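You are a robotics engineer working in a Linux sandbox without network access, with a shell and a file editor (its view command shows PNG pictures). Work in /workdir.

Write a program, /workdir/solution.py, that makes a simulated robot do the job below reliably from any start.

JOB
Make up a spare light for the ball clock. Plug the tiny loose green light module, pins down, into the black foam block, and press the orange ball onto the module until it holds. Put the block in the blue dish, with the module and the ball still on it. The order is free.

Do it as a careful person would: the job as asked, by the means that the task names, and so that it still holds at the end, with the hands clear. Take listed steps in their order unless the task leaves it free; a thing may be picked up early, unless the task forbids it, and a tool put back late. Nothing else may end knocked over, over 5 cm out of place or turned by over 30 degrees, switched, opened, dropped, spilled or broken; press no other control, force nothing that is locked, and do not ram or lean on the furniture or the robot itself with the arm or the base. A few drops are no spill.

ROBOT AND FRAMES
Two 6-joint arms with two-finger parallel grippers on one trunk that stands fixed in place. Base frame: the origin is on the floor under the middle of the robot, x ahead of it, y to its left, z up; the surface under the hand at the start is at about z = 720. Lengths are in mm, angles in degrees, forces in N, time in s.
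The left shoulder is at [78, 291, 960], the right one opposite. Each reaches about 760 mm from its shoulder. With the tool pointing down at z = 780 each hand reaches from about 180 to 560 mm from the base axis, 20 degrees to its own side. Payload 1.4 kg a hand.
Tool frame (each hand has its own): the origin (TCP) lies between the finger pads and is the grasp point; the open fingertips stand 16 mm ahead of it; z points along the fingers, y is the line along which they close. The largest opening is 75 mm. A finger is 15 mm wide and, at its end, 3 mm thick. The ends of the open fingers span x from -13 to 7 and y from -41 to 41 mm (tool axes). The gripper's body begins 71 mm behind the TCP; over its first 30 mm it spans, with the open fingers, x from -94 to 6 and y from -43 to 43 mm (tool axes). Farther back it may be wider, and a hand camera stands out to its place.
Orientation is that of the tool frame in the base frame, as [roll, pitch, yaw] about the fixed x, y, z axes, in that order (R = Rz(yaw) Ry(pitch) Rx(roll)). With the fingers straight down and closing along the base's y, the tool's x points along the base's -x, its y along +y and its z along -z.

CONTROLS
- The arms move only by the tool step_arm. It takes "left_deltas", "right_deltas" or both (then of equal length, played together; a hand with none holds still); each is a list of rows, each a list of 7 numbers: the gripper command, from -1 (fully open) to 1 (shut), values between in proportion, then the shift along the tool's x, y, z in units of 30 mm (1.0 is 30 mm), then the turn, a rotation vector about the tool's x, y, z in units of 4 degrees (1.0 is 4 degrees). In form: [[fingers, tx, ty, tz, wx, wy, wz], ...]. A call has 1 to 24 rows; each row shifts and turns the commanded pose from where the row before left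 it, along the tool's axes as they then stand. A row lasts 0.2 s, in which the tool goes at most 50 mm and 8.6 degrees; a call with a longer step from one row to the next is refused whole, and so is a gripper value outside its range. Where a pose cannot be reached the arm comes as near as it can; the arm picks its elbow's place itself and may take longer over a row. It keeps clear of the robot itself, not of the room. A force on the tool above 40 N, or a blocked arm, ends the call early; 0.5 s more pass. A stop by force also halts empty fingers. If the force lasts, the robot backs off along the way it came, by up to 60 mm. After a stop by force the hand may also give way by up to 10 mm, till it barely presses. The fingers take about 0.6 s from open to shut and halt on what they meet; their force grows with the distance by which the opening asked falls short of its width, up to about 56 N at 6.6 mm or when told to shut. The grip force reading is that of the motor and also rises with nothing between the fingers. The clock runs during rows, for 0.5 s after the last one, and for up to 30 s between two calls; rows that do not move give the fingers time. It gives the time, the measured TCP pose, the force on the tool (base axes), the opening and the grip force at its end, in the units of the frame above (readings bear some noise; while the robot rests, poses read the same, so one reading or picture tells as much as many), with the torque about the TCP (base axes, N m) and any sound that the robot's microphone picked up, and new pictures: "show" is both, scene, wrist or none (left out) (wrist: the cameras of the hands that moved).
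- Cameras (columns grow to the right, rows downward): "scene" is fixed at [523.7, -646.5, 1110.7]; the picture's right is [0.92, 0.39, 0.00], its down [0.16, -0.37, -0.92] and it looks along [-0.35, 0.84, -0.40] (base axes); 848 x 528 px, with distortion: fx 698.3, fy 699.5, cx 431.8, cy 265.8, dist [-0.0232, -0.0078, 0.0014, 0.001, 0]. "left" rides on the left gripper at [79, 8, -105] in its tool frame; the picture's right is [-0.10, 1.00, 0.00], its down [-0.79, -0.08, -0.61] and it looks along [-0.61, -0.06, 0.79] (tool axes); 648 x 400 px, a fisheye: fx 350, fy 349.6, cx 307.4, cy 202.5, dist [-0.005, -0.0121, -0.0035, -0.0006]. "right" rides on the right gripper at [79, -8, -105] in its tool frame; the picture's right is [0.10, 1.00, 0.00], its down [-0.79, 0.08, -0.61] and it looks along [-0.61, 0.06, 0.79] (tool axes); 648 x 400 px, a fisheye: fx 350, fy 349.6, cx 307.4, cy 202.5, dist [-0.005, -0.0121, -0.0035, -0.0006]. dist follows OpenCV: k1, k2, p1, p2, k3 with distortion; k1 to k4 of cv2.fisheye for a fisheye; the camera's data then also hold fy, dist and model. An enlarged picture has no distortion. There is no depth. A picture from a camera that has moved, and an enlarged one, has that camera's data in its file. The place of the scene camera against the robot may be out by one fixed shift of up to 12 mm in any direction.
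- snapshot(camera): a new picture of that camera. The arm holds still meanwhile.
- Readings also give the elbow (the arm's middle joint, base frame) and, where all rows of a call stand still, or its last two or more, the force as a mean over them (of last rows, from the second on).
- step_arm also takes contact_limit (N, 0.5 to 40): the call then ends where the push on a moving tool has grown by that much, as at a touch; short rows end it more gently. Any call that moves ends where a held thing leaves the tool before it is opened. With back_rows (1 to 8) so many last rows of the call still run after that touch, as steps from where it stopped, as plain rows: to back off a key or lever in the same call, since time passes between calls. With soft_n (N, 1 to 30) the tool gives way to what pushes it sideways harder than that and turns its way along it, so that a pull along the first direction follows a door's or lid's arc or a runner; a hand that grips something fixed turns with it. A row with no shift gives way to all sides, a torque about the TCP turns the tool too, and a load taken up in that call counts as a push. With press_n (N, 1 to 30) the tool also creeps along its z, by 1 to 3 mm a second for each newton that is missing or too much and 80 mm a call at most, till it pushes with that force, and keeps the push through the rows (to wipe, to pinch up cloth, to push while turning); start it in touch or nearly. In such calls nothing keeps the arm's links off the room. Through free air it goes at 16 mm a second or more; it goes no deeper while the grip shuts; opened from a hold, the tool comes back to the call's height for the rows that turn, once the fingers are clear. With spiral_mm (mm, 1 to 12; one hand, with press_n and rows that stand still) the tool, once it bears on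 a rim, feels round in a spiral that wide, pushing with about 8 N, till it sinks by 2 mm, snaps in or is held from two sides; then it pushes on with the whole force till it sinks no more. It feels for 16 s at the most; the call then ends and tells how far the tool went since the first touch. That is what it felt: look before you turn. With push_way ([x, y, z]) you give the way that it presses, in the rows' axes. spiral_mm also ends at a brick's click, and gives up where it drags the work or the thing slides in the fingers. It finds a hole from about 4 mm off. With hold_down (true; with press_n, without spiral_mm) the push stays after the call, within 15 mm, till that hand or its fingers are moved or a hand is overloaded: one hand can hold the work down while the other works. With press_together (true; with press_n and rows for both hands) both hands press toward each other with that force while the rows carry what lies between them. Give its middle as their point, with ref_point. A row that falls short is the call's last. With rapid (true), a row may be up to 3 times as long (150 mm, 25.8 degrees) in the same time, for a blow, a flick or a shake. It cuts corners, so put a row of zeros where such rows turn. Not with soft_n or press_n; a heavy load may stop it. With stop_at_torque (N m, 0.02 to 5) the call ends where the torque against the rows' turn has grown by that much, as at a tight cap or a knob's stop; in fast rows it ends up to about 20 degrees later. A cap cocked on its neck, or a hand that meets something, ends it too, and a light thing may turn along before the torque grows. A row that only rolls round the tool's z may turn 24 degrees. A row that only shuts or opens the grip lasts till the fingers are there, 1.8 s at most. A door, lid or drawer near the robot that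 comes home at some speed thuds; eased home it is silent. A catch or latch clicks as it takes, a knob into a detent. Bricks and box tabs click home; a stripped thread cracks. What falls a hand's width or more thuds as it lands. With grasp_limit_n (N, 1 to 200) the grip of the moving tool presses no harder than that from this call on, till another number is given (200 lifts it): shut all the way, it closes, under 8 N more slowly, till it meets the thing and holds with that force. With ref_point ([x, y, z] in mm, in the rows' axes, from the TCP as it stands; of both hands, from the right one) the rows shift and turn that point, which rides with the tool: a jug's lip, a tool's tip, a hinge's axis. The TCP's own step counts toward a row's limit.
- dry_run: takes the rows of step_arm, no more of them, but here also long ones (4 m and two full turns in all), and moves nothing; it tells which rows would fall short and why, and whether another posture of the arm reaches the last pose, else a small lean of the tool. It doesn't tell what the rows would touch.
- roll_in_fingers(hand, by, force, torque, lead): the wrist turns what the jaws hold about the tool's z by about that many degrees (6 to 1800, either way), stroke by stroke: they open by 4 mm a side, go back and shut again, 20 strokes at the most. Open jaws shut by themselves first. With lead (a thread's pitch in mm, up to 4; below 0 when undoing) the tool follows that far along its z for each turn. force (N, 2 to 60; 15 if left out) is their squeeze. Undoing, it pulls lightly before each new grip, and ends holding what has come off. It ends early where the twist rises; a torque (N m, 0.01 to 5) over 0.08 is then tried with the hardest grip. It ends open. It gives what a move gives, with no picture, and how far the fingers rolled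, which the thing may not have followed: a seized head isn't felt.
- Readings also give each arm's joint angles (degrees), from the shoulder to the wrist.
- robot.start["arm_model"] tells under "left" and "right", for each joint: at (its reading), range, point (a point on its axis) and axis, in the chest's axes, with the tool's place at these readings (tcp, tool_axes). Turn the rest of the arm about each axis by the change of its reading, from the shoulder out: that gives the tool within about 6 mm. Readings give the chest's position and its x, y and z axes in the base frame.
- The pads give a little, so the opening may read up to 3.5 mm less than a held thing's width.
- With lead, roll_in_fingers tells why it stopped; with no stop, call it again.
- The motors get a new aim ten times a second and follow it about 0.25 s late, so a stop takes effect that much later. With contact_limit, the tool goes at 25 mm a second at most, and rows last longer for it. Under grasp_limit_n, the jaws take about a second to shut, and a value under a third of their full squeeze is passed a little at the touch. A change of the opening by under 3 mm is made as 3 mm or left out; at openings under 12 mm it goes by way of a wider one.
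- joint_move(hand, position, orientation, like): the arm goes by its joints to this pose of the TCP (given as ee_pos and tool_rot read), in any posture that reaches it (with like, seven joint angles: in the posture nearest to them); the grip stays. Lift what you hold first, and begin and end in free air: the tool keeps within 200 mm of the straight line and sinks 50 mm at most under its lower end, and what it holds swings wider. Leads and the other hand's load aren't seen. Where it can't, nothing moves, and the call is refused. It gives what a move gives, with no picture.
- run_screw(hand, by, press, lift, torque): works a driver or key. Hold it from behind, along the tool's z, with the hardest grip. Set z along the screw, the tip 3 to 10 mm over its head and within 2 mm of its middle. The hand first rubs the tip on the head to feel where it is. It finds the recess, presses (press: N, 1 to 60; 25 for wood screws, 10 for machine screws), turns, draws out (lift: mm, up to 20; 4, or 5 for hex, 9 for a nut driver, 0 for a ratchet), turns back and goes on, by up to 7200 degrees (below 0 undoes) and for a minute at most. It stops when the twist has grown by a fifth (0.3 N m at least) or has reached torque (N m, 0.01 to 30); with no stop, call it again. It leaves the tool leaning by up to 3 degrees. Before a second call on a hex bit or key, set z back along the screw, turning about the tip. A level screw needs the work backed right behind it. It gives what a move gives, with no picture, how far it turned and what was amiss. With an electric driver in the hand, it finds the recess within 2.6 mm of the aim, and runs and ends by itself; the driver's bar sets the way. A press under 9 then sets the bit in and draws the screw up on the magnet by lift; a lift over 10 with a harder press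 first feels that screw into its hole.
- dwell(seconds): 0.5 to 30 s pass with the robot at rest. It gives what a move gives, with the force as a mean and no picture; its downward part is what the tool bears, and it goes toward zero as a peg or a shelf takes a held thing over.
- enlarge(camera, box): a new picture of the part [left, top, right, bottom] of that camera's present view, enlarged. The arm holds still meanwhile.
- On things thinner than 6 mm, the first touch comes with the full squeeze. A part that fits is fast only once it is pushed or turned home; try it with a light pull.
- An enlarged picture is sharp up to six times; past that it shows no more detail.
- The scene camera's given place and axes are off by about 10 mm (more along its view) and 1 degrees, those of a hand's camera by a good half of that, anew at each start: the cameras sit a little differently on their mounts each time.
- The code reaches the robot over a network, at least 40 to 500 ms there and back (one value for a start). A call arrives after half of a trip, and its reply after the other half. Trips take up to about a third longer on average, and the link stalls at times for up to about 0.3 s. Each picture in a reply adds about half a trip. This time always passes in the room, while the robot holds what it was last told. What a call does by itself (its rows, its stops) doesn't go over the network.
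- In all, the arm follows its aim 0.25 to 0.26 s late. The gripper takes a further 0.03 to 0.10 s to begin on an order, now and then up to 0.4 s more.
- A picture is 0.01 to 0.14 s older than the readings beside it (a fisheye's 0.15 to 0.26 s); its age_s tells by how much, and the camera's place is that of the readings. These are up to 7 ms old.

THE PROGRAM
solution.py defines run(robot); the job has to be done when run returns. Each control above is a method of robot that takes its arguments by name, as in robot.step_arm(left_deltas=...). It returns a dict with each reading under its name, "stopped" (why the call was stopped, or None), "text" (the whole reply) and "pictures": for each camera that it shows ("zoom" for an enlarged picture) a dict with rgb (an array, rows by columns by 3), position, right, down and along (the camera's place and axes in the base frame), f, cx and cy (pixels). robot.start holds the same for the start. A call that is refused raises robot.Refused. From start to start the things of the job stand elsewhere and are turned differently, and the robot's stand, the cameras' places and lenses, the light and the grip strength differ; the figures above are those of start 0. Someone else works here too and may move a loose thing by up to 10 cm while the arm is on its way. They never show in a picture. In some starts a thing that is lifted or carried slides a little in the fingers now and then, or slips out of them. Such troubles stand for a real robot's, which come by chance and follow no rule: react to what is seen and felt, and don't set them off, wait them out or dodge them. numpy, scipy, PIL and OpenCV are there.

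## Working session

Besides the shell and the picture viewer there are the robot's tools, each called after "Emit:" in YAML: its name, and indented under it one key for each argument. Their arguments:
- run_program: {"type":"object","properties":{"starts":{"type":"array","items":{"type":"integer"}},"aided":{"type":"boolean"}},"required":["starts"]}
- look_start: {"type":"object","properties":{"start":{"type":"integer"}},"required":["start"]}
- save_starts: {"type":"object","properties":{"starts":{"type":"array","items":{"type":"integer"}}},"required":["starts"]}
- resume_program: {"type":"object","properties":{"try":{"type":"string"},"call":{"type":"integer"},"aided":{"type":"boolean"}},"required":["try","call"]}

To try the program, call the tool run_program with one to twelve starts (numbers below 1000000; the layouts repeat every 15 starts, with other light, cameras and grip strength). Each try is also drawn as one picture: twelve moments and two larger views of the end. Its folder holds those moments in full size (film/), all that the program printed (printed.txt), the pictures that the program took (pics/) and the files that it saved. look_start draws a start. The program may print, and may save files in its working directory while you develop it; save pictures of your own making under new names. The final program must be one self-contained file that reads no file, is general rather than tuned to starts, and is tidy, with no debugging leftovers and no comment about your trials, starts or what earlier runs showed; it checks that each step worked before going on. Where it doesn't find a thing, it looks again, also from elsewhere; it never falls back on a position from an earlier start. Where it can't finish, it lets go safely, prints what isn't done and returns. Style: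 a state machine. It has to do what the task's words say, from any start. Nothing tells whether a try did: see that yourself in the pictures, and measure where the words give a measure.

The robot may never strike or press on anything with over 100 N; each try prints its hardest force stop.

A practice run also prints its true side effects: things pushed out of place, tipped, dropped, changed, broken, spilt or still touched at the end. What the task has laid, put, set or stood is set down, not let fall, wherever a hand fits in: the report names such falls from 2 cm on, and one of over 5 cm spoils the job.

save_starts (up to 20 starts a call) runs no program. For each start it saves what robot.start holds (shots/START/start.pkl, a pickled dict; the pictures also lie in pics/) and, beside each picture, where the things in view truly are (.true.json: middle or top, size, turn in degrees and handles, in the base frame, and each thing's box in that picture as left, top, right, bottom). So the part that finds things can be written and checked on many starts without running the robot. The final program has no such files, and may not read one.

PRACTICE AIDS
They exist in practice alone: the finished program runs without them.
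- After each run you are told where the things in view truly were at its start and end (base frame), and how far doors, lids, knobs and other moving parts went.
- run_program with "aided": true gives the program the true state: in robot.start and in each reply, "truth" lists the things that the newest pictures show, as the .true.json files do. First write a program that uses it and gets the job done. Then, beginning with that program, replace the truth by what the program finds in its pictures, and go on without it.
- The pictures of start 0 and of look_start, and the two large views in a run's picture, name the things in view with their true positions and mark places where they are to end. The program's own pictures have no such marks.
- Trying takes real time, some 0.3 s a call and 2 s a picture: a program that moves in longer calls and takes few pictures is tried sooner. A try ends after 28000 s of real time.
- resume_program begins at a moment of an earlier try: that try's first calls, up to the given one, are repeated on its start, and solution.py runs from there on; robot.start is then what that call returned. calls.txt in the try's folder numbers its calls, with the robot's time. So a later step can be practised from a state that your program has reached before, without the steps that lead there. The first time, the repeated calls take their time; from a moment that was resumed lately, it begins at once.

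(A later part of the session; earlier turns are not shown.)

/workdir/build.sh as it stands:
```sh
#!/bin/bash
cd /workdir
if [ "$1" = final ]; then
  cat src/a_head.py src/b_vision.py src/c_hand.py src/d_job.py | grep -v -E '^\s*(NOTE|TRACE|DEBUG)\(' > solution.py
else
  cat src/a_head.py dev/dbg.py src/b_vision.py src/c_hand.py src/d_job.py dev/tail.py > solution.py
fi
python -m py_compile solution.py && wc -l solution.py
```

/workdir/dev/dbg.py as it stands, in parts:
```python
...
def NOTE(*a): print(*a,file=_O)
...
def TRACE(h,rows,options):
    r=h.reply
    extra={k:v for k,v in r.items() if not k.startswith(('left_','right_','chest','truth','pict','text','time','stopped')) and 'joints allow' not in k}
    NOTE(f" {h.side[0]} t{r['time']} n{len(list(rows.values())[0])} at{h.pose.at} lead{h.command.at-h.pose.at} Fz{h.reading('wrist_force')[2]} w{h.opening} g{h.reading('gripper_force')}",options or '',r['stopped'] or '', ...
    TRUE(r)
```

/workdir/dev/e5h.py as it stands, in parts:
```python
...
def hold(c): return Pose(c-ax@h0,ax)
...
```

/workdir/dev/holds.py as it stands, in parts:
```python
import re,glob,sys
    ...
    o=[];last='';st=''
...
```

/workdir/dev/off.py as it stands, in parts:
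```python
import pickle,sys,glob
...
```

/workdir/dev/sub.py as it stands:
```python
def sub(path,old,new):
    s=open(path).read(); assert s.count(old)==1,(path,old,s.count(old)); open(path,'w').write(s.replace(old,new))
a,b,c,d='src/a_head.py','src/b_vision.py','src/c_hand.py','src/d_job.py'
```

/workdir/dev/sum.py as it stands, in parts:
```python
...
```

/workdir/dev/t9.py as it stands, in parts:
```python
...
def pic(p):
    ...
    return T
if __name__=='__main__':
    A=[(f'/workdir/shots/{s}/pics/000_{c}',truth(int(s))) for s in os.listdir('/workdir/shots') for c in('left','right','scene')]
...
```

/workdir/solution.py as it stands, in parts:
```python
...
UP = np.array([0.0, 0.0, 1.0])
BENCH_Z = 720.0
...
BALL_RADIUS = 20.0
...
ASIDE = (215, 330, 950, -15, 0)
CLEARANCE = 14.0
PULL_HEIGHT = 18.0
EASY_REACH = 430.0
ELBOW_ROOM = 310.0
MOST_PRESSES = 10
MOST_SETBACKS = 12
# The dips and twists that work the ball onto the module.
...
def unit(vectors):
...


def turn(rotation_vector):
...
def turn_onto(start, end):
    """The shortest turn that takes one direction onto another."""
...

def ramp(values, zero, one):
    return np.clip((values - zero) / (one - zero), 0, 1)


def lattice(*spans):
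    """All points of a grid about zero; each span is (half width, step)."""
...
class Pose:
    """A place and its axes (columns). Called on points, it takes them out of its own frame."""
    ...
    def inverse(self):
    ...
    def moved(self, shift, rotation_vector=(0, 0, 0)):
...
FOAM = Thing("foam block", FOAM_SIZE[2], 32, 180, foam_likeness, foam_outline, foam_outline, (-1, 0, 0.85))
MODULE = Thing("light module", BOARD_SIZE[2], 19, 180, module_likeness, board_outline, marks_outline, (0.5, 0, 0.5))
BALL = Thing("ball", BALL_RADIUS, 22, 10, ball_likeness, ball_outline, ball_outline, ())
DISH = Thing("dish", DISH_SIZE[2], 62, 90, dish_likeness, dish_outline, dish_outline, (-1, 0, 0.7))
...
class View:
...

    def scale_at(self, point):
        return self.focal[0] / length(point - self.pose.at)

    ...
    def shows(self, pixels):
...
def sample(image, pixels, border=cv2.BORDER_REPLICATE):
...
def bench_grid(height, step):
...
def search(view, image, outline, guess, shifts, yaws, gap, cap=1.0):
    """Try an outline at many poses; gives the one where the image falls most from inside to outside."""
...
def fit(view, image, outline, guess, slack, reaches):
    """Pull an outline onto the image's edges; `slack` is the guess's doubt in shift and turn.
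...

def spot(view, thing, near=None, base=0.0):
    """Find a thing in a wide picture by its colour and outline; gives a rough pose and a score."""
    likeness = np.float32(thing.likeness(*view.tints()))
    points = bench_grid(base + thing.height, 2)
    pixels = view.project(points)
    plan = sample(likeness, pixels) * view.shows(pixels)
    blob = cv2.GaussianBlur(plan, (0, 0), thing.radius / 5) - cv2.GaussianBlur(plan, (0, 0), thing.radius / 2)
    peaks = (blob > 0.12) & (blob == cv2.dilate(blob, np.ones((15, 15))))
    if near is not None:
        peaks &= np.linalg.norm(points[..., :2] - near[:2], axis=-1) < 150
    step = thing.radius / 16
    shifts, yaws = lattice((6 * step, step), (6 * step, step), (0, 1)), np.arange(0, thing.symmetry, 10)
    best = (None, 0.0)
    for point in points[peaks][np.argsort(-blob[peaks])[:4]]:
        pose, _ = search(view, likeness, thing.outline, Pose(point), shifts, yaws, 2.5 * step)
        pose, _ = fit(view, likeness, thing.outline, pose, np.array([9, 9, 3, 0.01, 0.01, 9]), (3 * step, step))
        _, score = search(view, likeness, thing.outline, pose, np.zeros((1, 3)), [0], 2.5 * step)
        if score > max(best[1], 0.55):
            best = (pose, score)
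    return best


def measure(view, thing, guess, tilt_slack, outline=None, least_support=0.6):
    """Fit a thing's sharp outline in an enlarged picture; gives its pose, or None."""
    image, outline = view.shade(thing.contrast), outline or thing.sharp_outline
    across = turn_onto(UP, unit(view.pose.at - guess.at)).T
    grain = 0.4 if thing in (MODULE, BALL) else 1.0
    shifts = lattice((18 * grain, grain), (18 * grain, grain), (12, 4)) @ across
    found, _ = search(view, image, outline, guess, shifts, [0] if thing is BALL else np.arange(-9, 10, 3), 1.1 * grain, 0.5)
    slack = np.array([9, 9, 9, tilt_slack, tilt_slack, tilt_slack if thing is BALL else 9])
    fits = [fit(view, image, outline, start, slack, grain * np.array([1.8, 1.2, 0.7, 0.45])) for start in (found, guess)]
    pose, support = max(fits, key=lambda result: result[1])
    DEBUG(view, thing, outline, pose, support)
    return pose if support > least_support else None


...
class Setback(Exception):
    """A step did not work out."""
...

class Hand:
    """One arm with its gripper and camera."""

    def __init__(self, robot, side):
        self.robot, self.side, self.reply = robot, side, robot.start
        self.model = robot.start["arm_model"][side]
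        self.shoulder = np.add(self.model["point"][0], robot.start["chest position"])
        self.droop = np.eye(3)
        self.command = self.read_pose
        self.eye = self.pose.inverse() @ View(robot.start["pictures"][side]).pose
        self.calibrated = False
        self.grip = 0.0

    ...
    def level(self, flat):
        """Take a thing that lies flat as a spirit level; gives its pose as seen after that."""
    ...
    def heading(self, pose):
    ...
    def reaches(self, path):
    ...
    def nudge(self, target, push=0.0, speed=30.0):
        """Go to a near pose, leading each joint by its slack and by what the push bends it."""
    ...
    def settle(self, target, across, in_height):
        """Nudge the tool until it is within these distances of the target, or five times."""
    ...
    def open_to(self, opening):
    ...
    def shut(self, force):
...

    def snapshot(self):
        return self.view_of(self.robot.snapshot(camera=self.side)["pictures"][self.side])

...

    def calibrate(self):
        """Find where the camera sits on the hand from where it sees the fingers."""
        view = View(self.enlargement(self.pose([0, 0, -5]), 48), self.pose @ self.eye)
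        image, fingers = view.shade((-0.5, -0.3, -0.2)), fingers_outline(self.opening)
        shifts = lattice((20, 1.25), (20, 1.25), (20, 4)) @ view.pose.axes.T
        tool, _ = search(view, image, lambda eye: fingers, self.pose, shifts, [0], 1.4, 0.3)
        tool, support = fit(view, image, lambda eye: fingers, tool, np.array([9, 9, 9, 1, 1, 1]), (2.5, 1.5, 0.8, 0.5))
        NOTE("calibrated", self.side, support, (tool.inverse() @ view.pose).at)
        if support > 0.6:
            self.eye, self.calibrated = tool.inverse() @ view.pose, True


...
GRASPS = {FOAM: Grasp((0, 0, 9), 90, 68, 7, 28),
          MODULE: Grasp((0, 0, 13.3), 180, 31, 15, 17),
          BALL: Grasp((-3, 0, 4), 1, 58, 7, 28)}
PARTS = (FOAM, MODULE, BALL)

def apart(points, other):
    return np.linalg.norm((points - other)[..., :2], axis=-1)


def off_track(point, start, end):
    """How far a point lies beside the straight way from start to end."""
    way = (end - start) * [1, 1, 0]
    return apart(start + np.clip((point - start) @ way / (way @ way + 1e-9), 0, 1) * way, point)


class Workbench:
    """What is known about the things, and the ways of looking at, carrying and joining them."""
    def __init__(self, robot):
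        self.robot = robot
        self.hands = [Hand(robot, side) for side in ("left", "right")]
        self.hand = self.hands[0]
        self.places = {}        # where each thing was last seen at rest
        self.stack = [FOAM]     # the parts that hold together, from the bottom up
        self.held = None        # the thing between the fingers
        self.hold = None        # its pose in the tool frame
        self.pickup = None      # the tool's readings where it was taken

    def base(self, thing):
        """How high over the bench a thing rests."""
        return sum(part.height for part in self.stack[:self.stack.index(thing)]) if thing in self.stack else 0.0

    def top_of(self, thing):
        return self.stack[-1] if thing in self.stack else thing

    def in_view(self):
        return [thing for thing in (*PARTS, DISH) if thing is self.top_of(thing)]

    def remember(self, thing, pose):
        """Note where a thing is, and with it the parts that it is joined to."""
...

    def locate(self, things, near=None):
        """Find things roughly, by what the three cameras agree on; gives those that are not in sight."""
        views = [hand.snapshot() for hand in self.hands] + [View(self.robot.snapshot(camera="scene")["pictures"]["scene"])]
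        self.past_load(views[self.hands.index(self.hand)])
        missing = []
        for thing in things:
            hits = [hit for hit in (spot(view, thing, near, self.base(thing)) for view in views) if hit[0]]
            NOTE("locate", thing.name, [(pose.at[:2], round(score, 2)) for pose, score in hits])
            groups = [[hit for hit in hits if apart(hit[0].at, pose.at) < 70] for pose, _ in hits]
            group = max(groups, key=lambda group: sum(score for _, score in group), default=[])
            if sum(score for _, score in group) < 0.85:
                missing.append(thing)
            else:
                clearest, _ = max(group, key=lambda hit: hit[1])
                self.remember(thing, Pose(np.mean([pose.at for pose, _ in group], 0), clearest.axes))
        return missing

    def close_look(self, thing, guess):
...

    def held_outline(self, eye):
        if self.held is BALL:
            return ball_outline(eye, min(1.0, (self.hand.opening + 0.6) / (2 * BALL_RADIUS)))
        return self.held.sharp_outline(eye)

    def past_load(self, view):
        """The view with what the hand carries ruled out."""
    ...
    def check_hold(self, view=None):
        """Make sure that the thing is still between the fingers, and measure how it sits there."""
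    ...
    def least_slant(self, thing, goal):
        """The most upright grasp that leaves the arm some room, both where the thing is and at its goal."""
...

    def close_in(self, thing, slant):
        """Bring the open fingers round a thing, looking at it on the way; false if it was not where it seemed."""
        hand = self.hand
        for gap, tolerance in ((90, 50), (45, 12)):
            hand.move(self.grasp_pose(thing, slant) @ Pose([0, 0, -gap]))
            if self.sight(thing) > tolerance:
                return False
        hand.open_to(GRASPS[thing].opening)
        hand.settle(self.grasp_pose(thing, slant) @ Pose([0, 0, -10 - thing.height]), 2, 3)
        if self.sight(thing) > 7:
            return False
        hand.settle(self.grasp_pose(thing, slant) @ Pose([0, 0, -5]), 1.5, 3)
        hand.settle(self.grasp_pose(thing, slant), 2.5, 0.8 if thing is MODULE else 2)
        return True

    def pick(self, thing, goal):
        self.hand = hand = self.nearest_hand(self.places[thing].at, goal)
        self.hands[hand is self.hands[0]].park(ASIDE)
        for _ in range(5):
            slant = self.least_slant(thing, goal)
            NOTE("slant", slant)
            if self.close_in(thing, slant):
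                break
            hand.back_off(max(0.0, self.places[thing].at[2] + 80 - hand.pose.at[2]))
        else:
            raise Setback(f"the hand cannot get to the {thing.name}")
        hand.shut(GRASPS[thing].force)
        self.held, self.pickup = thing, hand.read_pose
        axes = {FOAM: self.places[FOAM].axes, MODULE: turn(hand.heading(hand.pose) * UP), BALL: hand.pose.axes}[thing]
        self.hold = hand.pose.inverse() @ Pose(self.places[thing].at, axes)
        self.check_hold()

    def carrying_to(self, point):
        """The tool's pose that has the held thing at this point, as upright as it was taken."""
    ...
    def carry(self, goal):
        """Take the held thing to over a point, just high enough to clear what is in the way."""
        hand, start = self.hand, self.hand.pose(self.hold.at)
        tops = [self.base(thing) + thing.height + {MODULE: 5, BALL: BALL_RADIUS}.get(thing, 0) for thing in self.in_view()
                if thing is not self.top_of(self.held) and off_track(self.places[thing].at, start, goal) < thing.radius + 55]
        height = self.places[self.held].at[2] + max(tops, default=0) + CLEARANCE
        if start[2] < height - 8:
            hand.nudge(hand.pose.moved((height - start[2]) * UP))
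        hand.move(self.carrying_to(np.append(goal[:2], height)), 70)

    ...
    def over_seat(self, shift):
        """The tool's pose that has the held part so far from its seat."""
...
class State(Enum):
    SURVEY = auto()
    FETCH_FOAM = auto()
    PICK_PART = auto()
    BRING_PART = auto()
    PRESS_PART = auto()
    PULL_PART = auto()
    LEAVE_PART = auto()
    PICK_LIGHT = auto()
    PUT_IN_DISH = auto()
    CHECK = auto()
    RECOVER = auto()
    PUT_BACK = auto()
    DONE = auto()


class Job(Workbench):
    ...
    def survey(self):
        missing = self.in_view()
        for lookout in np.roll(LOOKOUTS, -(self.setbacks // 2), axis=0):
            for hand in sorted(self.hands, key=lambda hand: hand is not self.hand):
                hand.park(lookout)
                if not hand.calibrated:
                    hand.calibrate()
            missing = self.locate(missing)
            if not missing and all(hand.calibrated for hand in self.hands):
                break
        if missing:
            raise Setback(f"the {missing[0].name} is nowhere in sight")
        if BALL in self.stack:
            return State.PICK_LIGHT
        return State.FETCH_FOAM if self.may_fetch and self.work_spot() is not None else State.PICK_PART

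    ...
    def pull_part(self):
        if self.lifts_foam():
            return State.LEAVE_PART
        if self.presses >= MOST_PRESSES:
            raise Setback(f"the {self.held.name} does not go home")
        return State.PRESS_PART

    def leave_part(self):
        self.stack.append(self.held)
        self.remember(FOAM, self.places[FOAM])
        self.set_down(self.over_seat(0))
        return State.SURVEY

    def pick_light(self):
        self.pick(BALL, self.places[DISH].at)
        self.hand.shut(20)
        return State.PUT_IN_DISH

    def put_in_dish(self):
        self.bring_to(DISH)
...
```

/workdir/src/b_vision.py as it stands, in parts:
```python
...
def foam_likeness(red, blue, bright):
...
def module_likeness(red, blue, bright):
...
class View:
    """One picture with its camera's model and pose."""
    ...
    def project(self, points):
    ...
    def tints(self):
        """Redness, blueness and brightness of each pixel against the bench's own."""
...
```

```bash
cd /workdir && cat > dev/t10.py <<'E'
exec(open('/workdir/dev/t9.py').read().split("if __name__")[0])
ims=[]
for p,at in (('runs/041_start104/pics/225_right',(350,12,731)),('runs/041_start100/pics/'+sorted(f for f in os.listdir('runs/041_start100/pics') if 'left.png' in f)[-1][:-4],(440,97,731)),('shots/26/pics/000_scene',(555,117,728)),('shots/1/pics/000_scene',(655,-279,723)),('shots/29/pics/000_scene',(548,-309,723))):
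    v=View(pic(p)); t=v.tints(); c=v.project(at).astype(int); print(c)
    h=70; c=np.clip(c,h,np.array(v.rgb.shape[1::-1])-h); sl=np.s_[c[1]-h:c[1]+h,c[0]-h:c[0]+h]
    g=lambda x:np.repeat((255*x[sl])[...,None],3,2).astype('u1')
    ims.append(np.vstack([v.rgb[sl][...,::-1],g(module_likeness(*t)),g(foam_likeness(*t))]))
cv2.imwrite('/tmp/m.jpg',cv2.resize(np.hstack(ims),None,fx=2,fy=2))
E
python dev/t10.py
```

```text
[434  82]
[293 130]
[271 529]
[  9 532]
[ -8 465]
```

View /tmp/m.jpg

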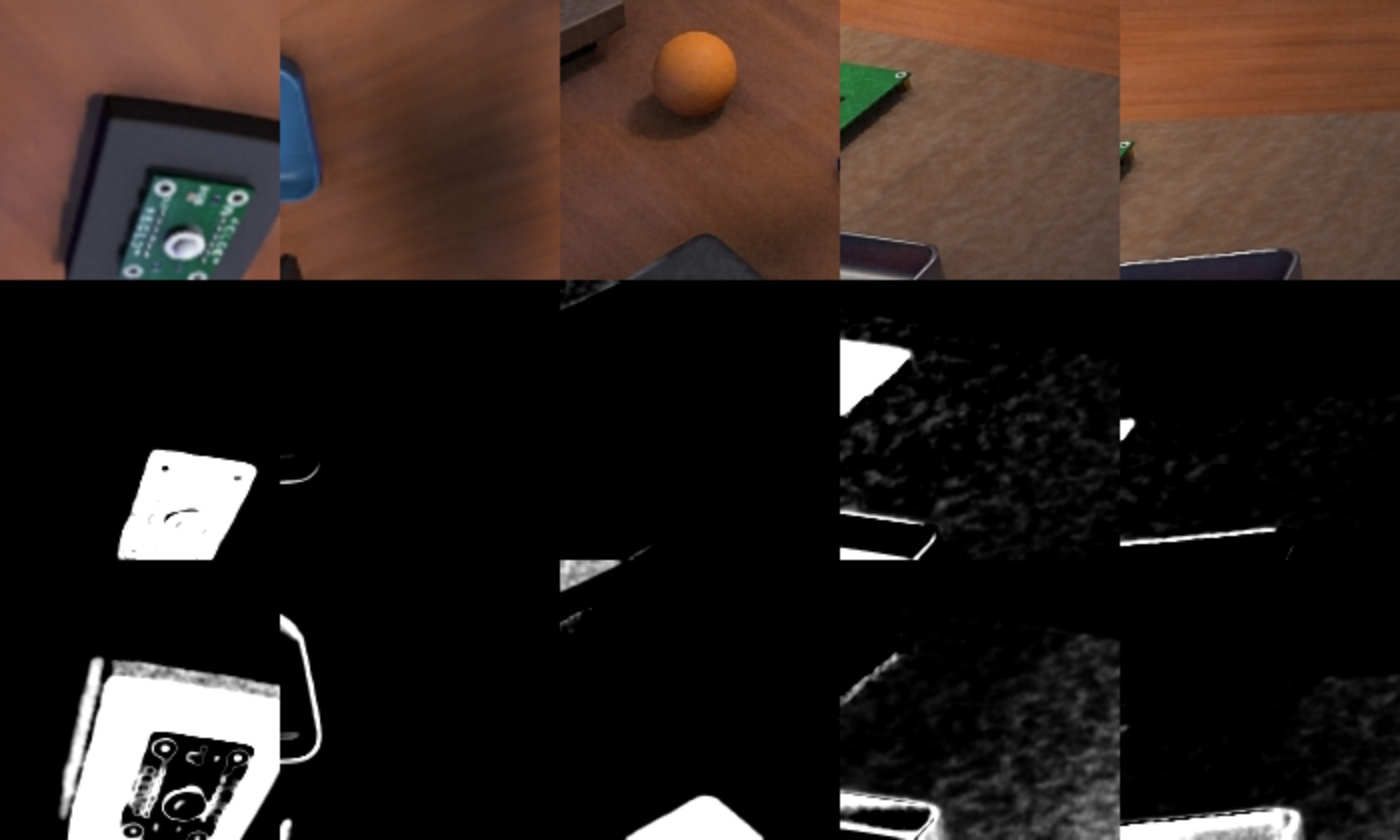

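```bash
cd /workdir && cp -r src src_v2 && python - <<'E'
exec(open('dev/sub.py').read())
s=open(b).read()
i=s.index('def spot('); j=s.index('def measure(')
s=s[:i]+'''def spot(view, thing, near=None, base=0.0):
    """Look for a thing in a wide picture by its colour and outline; gives scores and rough poses, the best first."""
    likeness = np.float32(thing.likeness(*view.tints()))
    points = bench_grid(base + thing.height, 2)
    pixels = view.project(points)
    plan = sample(likeness, pixels) * view.shows(pixels)
    blob = cv2.GaussianBlur(plan, (0, 0), thing.radius / 5) - cv2.GaussianBlur(plan, (0, 0), thing.radius / 2)
    peaks = (blob > 0.12) & (blob == cv2.dilate(blob, np.ones((15, 15))))
    if near is not None:
        peaks &= apart(points, near) < 150
    step, hits = thing.radius / 16, []
    for point in points[peaks][np.argsort(-blob[peaks])[:5]]:
        shifts = lattice((6 * step, step), (6 * step, step), (15, 15)) @ [[1, 0, 0], [0, 1, 0], view.ray_to(point)]
        pose, _ = search(view, likeness, thing.outline, Pose(point), shifts, np.arange(0, thing.symmetry, 10), 2.5 * step)
        pose, _ = fit(view, likeness, thing.outline, pose, np.array([9, 9, 9, 3, 3, 9]), (3 * step, step))
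        _, score = search(view, likeness, thing.outline, pose, np.zeros((1, 3)), [0], 2.5 * step)
        shown = view.shows(view.project(pose(thing.outline(pose.inverse()(view.pose.at))[:, 0])))
        hits.append((score * min(1.0, 0.2 + shown.mean()), pose))
    return sorted((hit for hit in hits if hit[0] > 0.5), key=lambda hit: -hit[0])


'''+s[j:]
s=s.replace('''    def scale_at(self, point):
''','''    def ray_to(self, point):
        return unit(point - self.pose.at)

    def at_height(self, point, height):
        """Put a measured point at its known height, trusting its distance more than its direction."""
        ray = self.ray_to(point)
        way = UP - 0.9 * ray[2] * ray
        return point + way * (height - point[2]) / way[2]

    def scale_at(self, point):
''')
s=s.replace("across = turn_onto(UP, unit(view.pose.at - guess.at)).T","across = turn_onto(UP, -view.ray_to(guess.at)).T")
s=s.rstrip('\n')+'''


class Camera:
    def __init__(self, robot, name):
        self.robot, self.name = robot, name

    def view_of(self, picture):
        return View(picture)

    def snapshot(self):
        return self.view_of(self.robot.snapshot(camera=self.name)["pictures"][self.name])

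    def enlargement(self, point, radius):
        wide = self.view_of(self.robot.start["pictures"][self.name])
        size = np.array(wide.rgb.shape[1::-1])
        half = np.clip(radius * wide.scale_at(point), 45, 190)
        middle = np.clip(wide.project(point), half, size - half)
        box = [int(edge) for edge in (*(middle - half), *(middle + half))]
        return self.robot.enlarge(camera=self.name, box=box)["pictures"]["zoom"]

    def zoom(self, point, radius):
        return self.view_of(self.enlargement(point, radius))


'''
open(b,'w').write(s)

s=open(c).read()
i=s.index('    def snapshot(self):'); j=s.index('    def calibrate(')
s=s[:i]+s[j:]
s=s.replace('class Hand:','class Hand(Camera):').replace('''    def __init__(self, robot, side):
        self.robot, self.side, self.reply = robot, side, robot.start
        self.model = robot.start["arm_model"][side]''','''    def __init__(self, robot, name):
        super().__init__(robot, name)
        self.reply = robot.start
        self.model = robot.start["arm_model"][name]''').replace('["pictures"][side]','["pictures"][name]').replace('self.side','self.name')
open(c,'w').write(s)
sub('dev/dbg.py','h.side[0]','h.name[0]')
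sub(d,'''def apart(points, other):
    return np.linalg.norm((points - other)[..., :2], axis=-1)


def off_track(point, start, end):
    """How far a point lies beside the straight way from start to end."""
    way = (end - start) * [1, 1, 0]
    return apart(start + np.clip((point - start) @ way / (way @ way + 1e-9), 0, 1) * way, point)


''','')
sub(a,'''def ramp(''','''def apart(points, other):
    return np.linalg.norm((points - other)[..., :2], axis=-1)


def off_track(point, start, end):
    """How far a point lies beside the straight way from start to end."""
    way = (end - start) * [1, 1, 0]
    return apart(start + np.clip((point - start) @ way / (way @ way + 1e-9), 0, 1) * way, point)


def ramp(''')
sub(d,'''        self.hands = [Hand(robot, side) for side in ("left", "right")]
''','''        self.hands = [Hand(robot, "left"), Hand(robot, "right")]
        self.cameras = [*self.hands, Camera(robot, "scene")]
''')
sub(d,'''    def top_of(self, thing):
        return self.stack[-1] if thing in self.stack else thing

    def in_view(self):
        return [thing for thing in (*PARTS, DISH) if thing is self.top_of(thing)]
''','''    def summit(self, thing):
        """How high over the bench a thing reaches, with all that is on it."""
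        top = self.stack[-1] if thing in self.stack else thing
        return self.base(top) + top.height + {MODULE: 5, BALL: BALL_RADIUS}.get(top, 0)

    def landmark(self, thing):
        """What a thing is found by: joined parts by the block, until the ball hides that."""
        if thing in self.stack:
            return BALL if BALL in self.stack else FOAM
        return thing

    def landmarks(self):
        return [thing for thing in (*PARTS, DISH) if thing is self.landmark(thing)]
''')
s=open(d).read()
i=s.index('    def locate('); j=s.index('    def held_outline(')
s=s[:i]+'''    def close_look(self, thing, guess, camera=None):
        view = (camera or self.hand).zoom(guess.at, thing.radius + 8)
        return measure(self.past_load(view), thing, guess, 5 if thing is MODULE else 2)

    def locate(self, things, near=None):
        """Find things roughly with any camera, making sure of each in an enlarged picture; gives those not found."""
        views = {camera: self.past_load(camera.snapshot()) for camera in self.cameras}
        missing = []
        for thing in things:
            hits = [(score + 0.1 * np.log(view.scale_at(pose.at)), pose, camera) for camera, view in views.items()
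                    for score, pose in spot(view, thing, near, self.base(thing))]
            NOTE("locate", thing.name, [(camera.name[0], pose.at[:2], round(float(score), 2)) for score, pose, camera in hits])
            for _, guess, camera in sorted(hits, key=lambda hit: -hit[0])[:4]:
                pose = self.close_look(thing, guess, camera)
                if pose:
                    at = views[camera].at_height(pose.at, BENCH_Z + self.base(thing) + thing.height)
                    self.remember(thing, Pose(at, turn(pose.yaw * UP)))
                    NOTE("found", thing.name, camera.name, at)
                    break
            else:
                missing.append(thing)
        return missing

    def sight(self, thing):
        """Look at a thing with the working hand's camera; gives how far it is from where it was thought to be."""
        hand, thing = self.hand, self.landmark(thing)
        guess = self.places[thing]
        hits = spot(self.past_load(hand.snapshot()), thing, guess.at, guess.at[2] - thing.height - BENCH_Z)
        pose = (hits and self.close_look(thing, hits[0][1])) or self.close_look(thing, guess)
        if pose is None:
            if self.locate([thing], guess.at):
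                raise Setback(f"the {thing.name} is no longer in sight")
            return np.inf
        self.remember(thing, pose)
        if thing is self.landmark(MODULE) and thing is not BALL:
            module = pose if thing is MODULE else self.close_look(MODULE, self.places[MODULE])
            if module and module.tilt < MOST_LEAN:
                self.remember(MODULE, hand.level(module))
        return apart(pose.at, guess.at)

'''+s[j:]
open(d,'w').write(s)
sub(a,'CLEARANCE = 14.0\n','MOST_LEAN = 10.0\nCLEARANCE = 14.0\n')
sub(d,'''    def close_in(self, thing, slant):''','''    def close_in(self, thing, goal):''')
sub(d,'''        for gap, tolerance in ((90, 50), (45, 12)):
''','''        for gap, tolerance in ((90, 50), (45, 12)):
            slant = self.least_slant(thing, goal)
            NOTE("slant", slant)
''')
sub(d,'''            slant = self.least_slant(thing, goal)
            NOTE("slant", slant)
            if self.close_in(thing, slant):''','''            if self.close_in(thing, goal):''')
sub(d,'''        tops = [self.base(thing) + thing.height + {MODULE: 5, BALL: BALL_RADIUS}.get(thing, 0) for thing in self.in_view()
                if thing is not self.top_of(self.held) and off_track(self.places[thing].at, start, goal) < thing.radius + 55]''',
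'''        tops = [self.summit(thing) for thing in self.landmarks() if thing is not self.landmark(self.held)
                and off_track(self.places[thing].at, start, goal) < thing.radius + 55]''')
sub(d,'''        hand = self.hand
        for _ in range(5):
            at = self.places[target].at
            across = turn(hand.heading(self.carrying_to(at)) * UP)
            side = np.sign((hand.pose.at - at) @ across[:, 1])
            self.carry(at + across @ [15, side * (self.top_of(target).radius + 30), 0])
            self.check_hold()
''','''        hand = self.hand
        for ahead, other_side in (15, False), (15, False), (35, False), (15, True), (35, False):
            at = self.places[target].at + (self.base(self.held) + self.held.height) * UP
            across = turn(hand.heading(self.carrying_to(at)) * UP)
            stops = [at + across @ [ahead, side * (target.radius + 30), 0] for side in (1, -1)]
            stops.sort(key=lambda stop: apart(stop, hand.pose.at), reverse=other_side)
            self.carry(next((stop for stop in stops if hand.reaches([self.carrying_to(stop + CLEARANCE * UP)])), at))
            self.check_hold()
''')
sub(d,'missing = self.in_view()','missing = self.landmarks()')
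sub(d,'''            raise Setback(f"the {self.held.name} does not go home")
        return State.PRESS_PART
''','''            raise Setback(f"the {self.held.name} does not go home")
        return State.GRIP_HIGHER if self.held is MODULE and self.hold.at[2] < DEEP_HOLD else State.PRESS_PART

    def grip_higher(self):
        """Fingertips that reach as far down as the pins keep the module off the foam: rest it there and take it anew."""
        hand = self.hand
        hand.nudge(self.over_seat(0), 0.5)
        module = hand.pose @ self.hold
        hand.open_to(hand.opening + 8)
        hand.settle(hand.pose.moved(1.2 * UP), 2.5, 0.5)
        hand.shut(GRASPS[MODULE].force)
        self.hold = hand.pose.inverse() @ module
        self.check_hold()
        return State.PRESS_PART
''')
sub(d,'    PULL_PART = auto()\n','    PULL_PART = auto()\n    GRIP_HIGHER = auto()\n')
sub(a,'PULL_HEIGHT = 18.0\n','PULL_HEIGHT = 18.0\nDEEP_HOLD = 13.5\n')
E
grep -n "top_of\|in_view" src/*; ./build.sh; sed -i 's/^MOST_SETBACKS = 12/MOST_SETBACKS = 4/; s/(0, 0, 13.3)/(0, 0, 12.3)/' solution.py
```

```text
1136 solution.py
```

Emit:
run_program:
  starts: [100,101,104,107,11]
  aided: true

```text
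start 100: the program ran to its end; ended at 779 s after 795 calls; force stops 0; side effects: none; picture: runs/043_start100/film.png
truly, at the start (base frame, mm): black foam block middle [523.0, 127.0, 724.0], turned -55.0 degrees; light module from the foam block middle [389.0, 146.0, 724.0], turned -15.0 degrees; blue dish middle [362.0, 25.0, 731.0], turned 68.0 degrees; ping pong ball middle [580.0, 10.0, 740.0], turned -90.0 degrees; tester contact slider middle [597.0, 328.0, 745.0], slid to -0.0 (shut 0.0, open 12.0); cell tester middle [615.0, 360.0, 733.0], turned -90.0 degrees; alkaline cell middle [568.0, 490.0, 729.0], turned -90.0 degrees
truly, at the end (base frame, mm): black foam block middle [325.0, -119.0, 724.0], turned -95.0 degrees; light module from the foam block middle [325.0, -119.0, 732.0], turned -95.0 degrees; blue dish middle [362.0, 25.0, 731.0], turned 68.0 degrees; ping pong ball middle [630.0, -27.0, 740.0], turned -157.0 degrees; yellow jumper wire middle [801.0, 44.0, 749.0]; blue jumper wire middle [802.0, 41.0, 753.0]; white jumper wire middle [805.0, 37.0, 756.0]; teal jumper wire middle [814.0, 47.0, 755.0]; sleeve offcut middle [722.0, -190.0, 757.0], turned -98.0 degrees; white front data wire hour plug middle [824.0, 12.0, 740.0], turned -104.0 degrees; blue front latch wire hour plug middle [824.0, 14.0, 740.0], turned -104.0 degrees; yellow front clock wire hour plug middle [825.0, 17.0, 740.0], turned -104.0 degrees; teal front enable wire hour plug middle [825.0, 19.0, 740.0], turned -104.0 degrees; sleeve offcut middle [735.0, -195.0, 757.0], turned -84.0 degrees; offcut tin middle [735.0, -195.0, 761.0], turned -84.0 degrees; red timekeeper module middle [832.0, -22.0, 734.0], turned -104.0 degrees
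truly, parts that move: tester contact slider slides from 0 (shut) to 12 (open) mm: -0 at the start, -0 to -0 on the way, -0 at the end
PICK_PART: the ball is out of reach
PICK_PART: the ball is out of reach
BRING_PART: the foam block is no longer under the hand
PRESS_PART: the foam block is no longer under the hand
BRING_PART: the foam block is no longer under the hand
Not done: the ball is not on the module; the block is not in the dish.

start 101: the program ran to its end; ended at 426 s after 492 calls; force stops 0; side effects: none; picture: runs/043_start101/film.png
truly, at the start (base frame, mm): black foam block middle [436.0, 113.0, 724.0], turned 2.0 degrees; light module from the foam block middle [337.0, 232.0, 724.0], turned -139.0 degrees; blue dish middle [374.0, -150.0, 731.0], turned 38.0 degrees; tester contact slider middle [497.0, 328.0, 745.0], slid to -0.0 (shut 0.0, open 12.0); ping pong ball middle [480.0, 10.0, 740.0], turned -90.0 degrees; cell tester middle [515.0, 360.0, 733.0], turned -90.0 degrees; alkaline cell middle [468.0, 490.0, 729.0], turned -90.0 degrees; alkaline cell middle [488.0, 490.0, 729.0], turned -90.0 degrees; rechargeable cell middle [508.0, 490.0, 729.0], turned -90.0 degrees; small cell tray middle [500.0, 490.0, 726.0], turned -90.0 degrees; green carrier board middle [545.0, -305.0, 757.0], turned -86.0 degrees; rechargeable cell middle [528.0, 490.0, 729.0], turned -90.0 degrees; sleeve offcut middle [622.0, -190.0, 757.0], turned -98.0 degrees; offcut tin middle [635.0, -195.0, 761.0], turned -84.0 degrees; sleeve offcut middle [635.0, -195.0, 757.0], turned -84.0 degrees
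truly, at the end (base frame, mm): black foam block middle [377.0, -154.0, 726.0], turned -26.0 degrees; light module from the foam block middle [377.0, -154.0, 734.0], turned 154.0 degrees; blue dish middle [374.0, -150.0, 731.0], turned 38.0 degrees; ping pong ball middle [377.0, -154.0, 753.0], turned -111.0 degrees; tester contact slider middle [497.0, 328.0, 745.0], slid to -0.0 (shut 0.0, open 12.0); cell tester middle [515.0, 360.0, 733.0], turned -90.0 degrees; green carrier board middle [545.0, -305.0, 757.0], turned -86.0 degrees; alkaline cell middle [468.0, 490.0, 729.0], turned -90.0 degrees; soldering iron cord middle [539.0, -536.0, 760.0]; soldering iron middle [640.0, -415.0, 787.0], turned 0.0 degrees; alkaline cell middle [488.0, 490.0, 729.0], turned -90.0 degrees; small cell tray middle [500.0, 490.0, 726.0], turned -90.0 degrees; rechargeable cell middle [508.0, 490.0, 729.0], turned -90.0 degrees
truly, parts that move: tester contact slider slides from 0 (shut) to 12 (open) mm: -0 at the start, -0 to -0 on the way, -0 at the end; top right parts cabinet drawer slides from 0 (shut) to 125 (open) mm: 0 at the start, 0 to 0 on the way, 0 at the end; second right parts cabinet drawer slides from 0 (shut) to 125 (open) mm: 0 at the start, 0 to 0 on the way, 0 at the end
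BRING_PART: stopped in row 4 (left hand): the held thing left the tool; the commanded pose is now the measured one
PUT_IN_DISH: a pose is out of the left hand's reach
The spare light stands in the dish.

start 104: the program ran to its end; ended at 275 s after 384 calls; force stops 0; side effects: none; picture: runs/043_start104/film.png
truly, at the start (base frame, mm): black foam block middle [494.0, 175.0, 724.0], turned 75.0 degrees; light module from the foam block middle [367.0, 92.0, 724.0], turned -17.0 degrees; blue dish middle [332.0, -145.0, 731.0], turned -64.0 degrees; tester contact slider middle [597.0, 329.0, 745.0], slid to -0.0 (shut 0.0, open 12.0); ping pong ball middle [580.0, 10.0, 740.0], turned -90.0 degrees; cell tester middle [615.0, 360.0, 733.0], turned -90.0 degrees; alkaline cell middle [568.0, 490.0, 729.0], turned -90.0 degrees; alkaline cell middle [588.0, 490.0, 729.0], turned -90.0 degrees; small cell tray middle [600.0, 490.0, 726.0], turned -90.0 degrees; rechargeable cell middle [608.0, 490.0, 729.0], turned -90.0 degrees; rechargeable cell middle [628.0, 490.0, 729.0], turned -90.0 degrees; green carrier board middle [645.0, -305.0, 757.0], turned -86.0 degrees
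truly, at the end (base frame, mm): black foam block middle [333.0, -146.0, 726.0], turned 22.0 degrees; light module from the foam block middle [333.0, -146.0, 734.0], turned 22.0 degrees; blue dish middle [332.0, -145.0, 731.0], turned -64.0 degrees; ping pong ball middle [333.0, -146.0, 753.0], turned -91.0 degrees; green carrier board middle [645.0, -305.0, 757.0], turned -86.0 degrees; tester contact slider middle [597.0, 329.0, 745.0], slid to -0.0 (shut 0.0, open 12.0); alkaline cell middle [568.0, 490.0, 729.0], turned -90.0 degrees
truly, parts that move: tester contact slider slides from 0 (shut) to 12 (open) mm: -0 at the start, -0 to -0 on the way, -0 at the end
PRESS_PART: the foam block is no longer under the hand
The spare light stands in the dish.

start 107: the program ran to its end; ended at 244 s after 295 calls; force stops 0; side effects: none; picture: runs/043_start107/film.png
truly, at the start (base frame, mm): black foam block middle [430.0, 14.0, 724.0], turned 63.0 degrees; light module from the foam block middle [372.0, 194.0, 724.0], turned 170.0 degrees; blue dish middle [243.0, -95.0, 731.0], turned 16.0 degrees; tester contact slider middle [497.0, 228.0, 745.0], slid to -0.0 (shut 0.0, open 12.0); ping pong ball middle [480.0, -90.0, 740.0], turned -90.0 degrees; cell tester middle [515.0, 260.0, 733.0], turned -90.0 degrees; alkaline cell middle [468.0, 390.0, 729.0], turned -90.0 degrees; alkaline cell middle [488.0, 390.0, 729.0], turned -90.0 degrees; small cell tray middle [500.0, 390.0, 726.0], turned -90.0 degrees; rechargeable cell middle [508.0, 390.0, 729.0], turned -90.0 degrees; rechargeable cell middle [528.0, 390.0, 729.0], turned -90.0 degrees; green carrier board middle [545.0, -405.0, 757.0], turned -86.0 degrees; offcut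 tin middle [635.0, -295.0, 761.0], turned -84.0 degrees; sleeve offcut middle [648.0, -300.0, 757.0], turned -70.0 degrees
truly, at the end (base frame, mm): black foam block middle [242.0, -95.0, 726.0], turned 61.0 degrees; light module from the foam block middle [242.0, -95.0, 734.0], turned 61.0 degrees; blue dish middle [243.0, -95.0, 731.0], turned 16.0 degrees; ping pong ball middle [242.0, -95.0, 753.0], turned -63.0 degrees; alkaline cell middle [468.0, 390.0, 729.0], turned -90.0 degrees; alkaline cell middle [488.0, 390.0, 729.0], turned -90.0 degrees; tester contact slider middle [497.0, 228.0, 745.0], slid to -0.0 (shut 0.0, open 12.0); small cell tray middle [500.0, 390.0, 726.0], turned -90.0 degrees; rechargeable cell middle [508.0, 390.0, 729.0], turned -90.0 degrees; cell tester middle [515.0, 260.0, 733.0], turned -90.0 degrees; rechargeable cell middle [528.0, 390.0, 729.0], turned -90.0 degrees; sponge middle [500.0, 505.0, 736.0]; green carrier board middle [545.0, -405.0, 757.0], turned -86.0 degrees; offcut tin middle [635.0, -295.0, 761.0], turned -84.0 degrees; red flat cell tub middle [480.0, 605.0, 745.0], turned -90.0 degrees; sleeve offcut middle [648.0, -300.0, 757.0], turned -70.0 degrees
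truly, parts that move: tester contact slider slides from 0 (shut) to 12 (open) mm: -0 at the start, -0 to -0 on the way, -0 at the end; third right parts cabinet drawer slides from 0 (shut) to 125 (open) mm: 0 at the start, 0 to 0 on the way, 0 at the end; bottom right parts cabinet drawer slides from 0 (shut) to 125 (open) mm: 0 at the start, 0 to 0 on the way, 0 at the end
The spare light stands in the dish.

start 11: the program ran to its end; ended at 283 s after 258 calls; force stops 0; side effects: none; picture: runs/043_start11/film.png
truly, at the start (base frame, mm): black foam block middle [436.0, 113.0, 724.0], turned 2.0 degrees; light module from the foam block middle [337.0, 232.0, 724.0], turned -139.0 degrees; blue dish middle [374.0, -150.0, 731.0], turned 38.0 degrees; ping pong ball middle [480.0, 10.0, 740.0], turned -90.0 degrees; tester contact slider middle [497.0, 329.0, 745.0], slid to -0.0 (shut 0.0, open 12.0); cell tester middle [515.0, 360.0, 733.0], turned -90.0 degrees; green carrier board middle [545.0, -305.0, 757.0], turned -86.0 degrees; alkaline cell middle [468.0, 490.0, 729.0], turned -90.0 degrees; sleeve offcut middle [622.0, -190.0, 757.0], turned -98.0 degrees; alkaline cell middle [488.0, 490.0, 729.0], turned -90.0 degrees
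truly, at the end (base frame, mm): black foam block middle [375.0, -149.0, 726.0], turned -30.0 degrees; light module from the foam block middle [375.0, -149.0, 734.0], turned 151.0 degrees; blue dish middle [374.0, -150.0, 731.0], turned 38.0 degrees; ping pong ball middle [375.0, -149.0, 753.0], turned -112.0 degrees; tester contact slider middle [497.0, 329.0, 745.0], slid to -0.0 (shut 0.0, open 12.0); cell tester middle [515.0, 360.0, 733.0], turned -90.0 degrees; green carrier board middle [545.0, -305.0, 757.0], turned -86.0 degrees; alkaline cell middle [468.0, 490.0, 729.0], turned -90.0 degrees; soldering iron cord middle [539.0, -536.0, 760.0]; soldering iron middle [641.0, -415.0, 787.0], turned 0.0 degrees; alkaline cell middle [488.0, 490.0, 729.0], turned -90.0 degrees; bare copper lead middle [605.0, -280.0, 754.0], turned -70.0 degrees; small cell tray middle [500.0, 490.0, 726.0], turned -90.0 degrees; rechargeable cell middle [508.0, 490.0, 729.0], turned -90.0 degrees
truly, parts that move: tester contact slider slides from 0 (shut) to 12 (open) mm: -0 at the start, -0 to -0 on the way, -0 at the end
The spare light stands in the dish.
```

```bash
cd /workdir && python dev/sum.py '043_*' | cut -c1-330; python dev/holds.py '043_*' | cut -c1-300; grep -E "TRUE ping|found ball|no longer" runs/043_start100/trace.txt | head -14; grep -B1 -h "STATE RECOVER" runs/043_start10[04]/trace.txt | grep fit; grep -B8 "STATE RECOVER" runs/043_start101/trace.txt | tail -9 | cut -c1-150
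```

```text
043_start100 
  FETCH_FOAM s10 s10 
  PICK s0 s0 BRING PRESS (-1.6 -0.4 0.0) pull19 PRESS (-2.4 -1.1 -0.2) pull18 PRESS (-2.7 0.2 -0.3) pull19 PRESS (-3.3 0.1 -0.2) pull18 PRESS (-0.6 -1.1 -0.2) SNAP pull0 
  FETCH_FOAM s5 s5 
  PICK s30 RECOVER PUT_BACK 
  FETCH_FOAM s0 s0 
  PICK s35 RECOVER PUT_BACK 
  PICK s30 s30 BRING RECOVER pull10 BRING PRESS pull14 PRESS pull14 PRESS pull14 PRESS pull15 PRESS pull13 PRESS RECOVER PUT_BACK 
  PICK s30 s30 BRING
043_start101 
  PICK s0 s0 s-5 s-5 BRING OUT RECOVER PUT_BACK 
  FETCH_FOAM s0 s0 
  PICK s0 s0 BRING PRESS SNAP (-0.5 -0.3 0.3) pull0 
  PICK s10 s10 BRING PRESS (0.3 -0.2 1.4) SNAP (0.5 0.1 -0.4) pull-0 
  PICK_LIGHT s20 s15 PUT_IN_DISH RECOVER PUT_BACK 
  PICK_LIGHT s15 s15 PUT_IN_DISH CHECK check [ 2.5 -3.9 -0.6]
043_start104 
  FETCH_FOAM s0 s0 
  PICK s0 s0 BRING PRESS (-2.5 0.2 -0.5) pull16 PRESS SNAP (-1.9 -0.1 -0.7) pull-0 
  PICK s30 s35 BRING PRESS (12.7 -0.3 1.4) pull19 PRESS RECOVER pull18 BRING PRESS (-3.7 -0.7 4.4) pull16 PRESS (0.4 0.1 1.7) (-0.4 -0.1 1.7) SNAP (-0.1 0.3 -0.1) pull0 
  PICK_LIGHT s0 s0 PUT_IN_DISH CHECK check [-0.6 -1. -0.9]
043_start107 
  FETCH_FOAM s0 s5 
  PICK s0 s0 BRING PRESS SNAP (-0.6 -0.5 0.4) pull1 
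  PICK s5 s5 BRING PRESS (-0.9 -0.3 1.9) SNAP (-0.5 -1.7 -0.4) pull0 
  PICK_LIGHT s0 s0 PUT_IN_DISH CHECK check [-1. 0.3 -0.5]
043_start11 
  PICK s0 s0 BRING PRESS SNAP (-0.6 -0.1 0.2) pull0 
  PICK s5 s10 BRING PRESS (-0.7 0.6 1.6) SNAP (0.2 1.1 -0.8) pull-1 
  PICK_LIGHT s15 s15 PUT_IN_DISH CHECK check [ 1.2 1.1 -0.5]
043_start100 9.9 15.1 15.1 g0.0 15.1 P18.6 15.1 14.9 g-0.2 15. P18.3 15.1 14.6 g-0.3 14.5 P19.4 14.6 14.5 g-0.2 14.5 P18.2 14.5 14.5 g-0.2 SNAP 14. P0.
043_start101 10.0 14.9 SNAP 14.5 g0.3 14.2 P0.5
043_start104 13.2 13.8 13.8 g-0.5 13.8 P16. 13.8 SNAP 13.8 g-0.7 13.8 P-0.3
043_start107 13.8 13.6 SNAP 13.4 g0.4 13.3 P0.7
043_start11 13.2 14.7 SNAP 14. g0.2 13.7 P0.3
      TRUE ping pong ba [580.0, 10.0, 740.0] -90.0 0 [720.0, 760.0]
found ball left [574.5  -4.  740. ]
found ball left [574.3  -4.  740. ]
found ball left [573.4  -1.9 740. ]
found ball left [575.   -0.7 740. ]
found ball left [573.4  -2.3 740. ]
found ball left [574.   -2.8 740. ]
found ball left [575.    3.6 740. ]
      TRUE ping pong ba [579.0, 9.0, 740.0] -90.0 0 [720.0, 760.0]
      TRUE ping pong ba [578.0, 10.0, 768.0] -90.0 1 [748.0, 788.0]
      TRUE ping pong ba [373.0, -68.0, 767.0] -111.0 1 [747.0, 787.0]
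      TRUE ping pong ba [315.0, -124.0, 776.0] -121.0 0 [756.0, 796.0]
      TRUE ping pong ba [317.0, -126.0, 759.0] -121.0 0 [739.0, 779.0]
      TRUE ping pong ba [317.0, -127.0, 750.0] -121.0 0 [730.0, 770.0]
   fit62 ball sup 1.00 at [576.5   7.7 731.9] yaw -2.6 tilt 2.2
   fit75 ball sup 1.00 at [582.9   5.  734.2] yaw -3.1 tilt 2.0
   fit87 foam block sup 0.60 at [ 313.3 -157.6  726.8] yaw 175.4 tilt 0.4
   fit134 foam block sup 0.41 at [ 331.4 -155.2  735.4] yaw -12.0 tilt 0.0
   fit54 foam block sup 0.59 at [324.   57.1 721.9] yaw 134.8 tilt 0.2
   fit67 ball sup 1.00 at [ 463.  -101.9  804.6] yaw 135.1 tilt 163.2
hold [-3.1  0.   4.6] [-0. -0.  0.]
   fit68 dish sup 0.95 at [ 372.9 -177.1  753.5] yaw 40.0 tilt 2.5
 l t334.8 n10 at[ 372.3 -171.9  803. ] lead[-1.7 -1.7 -7. ] Fz0.4 w38.9 g18.3   
      TRUE black foam b [379.0, -149.0, 756.0] -26.0 1 [752.0, 760.0]
      TRUE light module [379.0, -149.0, 764.0] 155.0 1 [760.0, 768.0]
      TRUE ping pong ba [379.0, -149.0, 783.0] -110.0 1 [763.0, 803.0]
   fit69 dish sup 0.95 at [ 375.7 -183.7  759.2] yaw 39.1 tilt 1.3
STATE RECOVER
```

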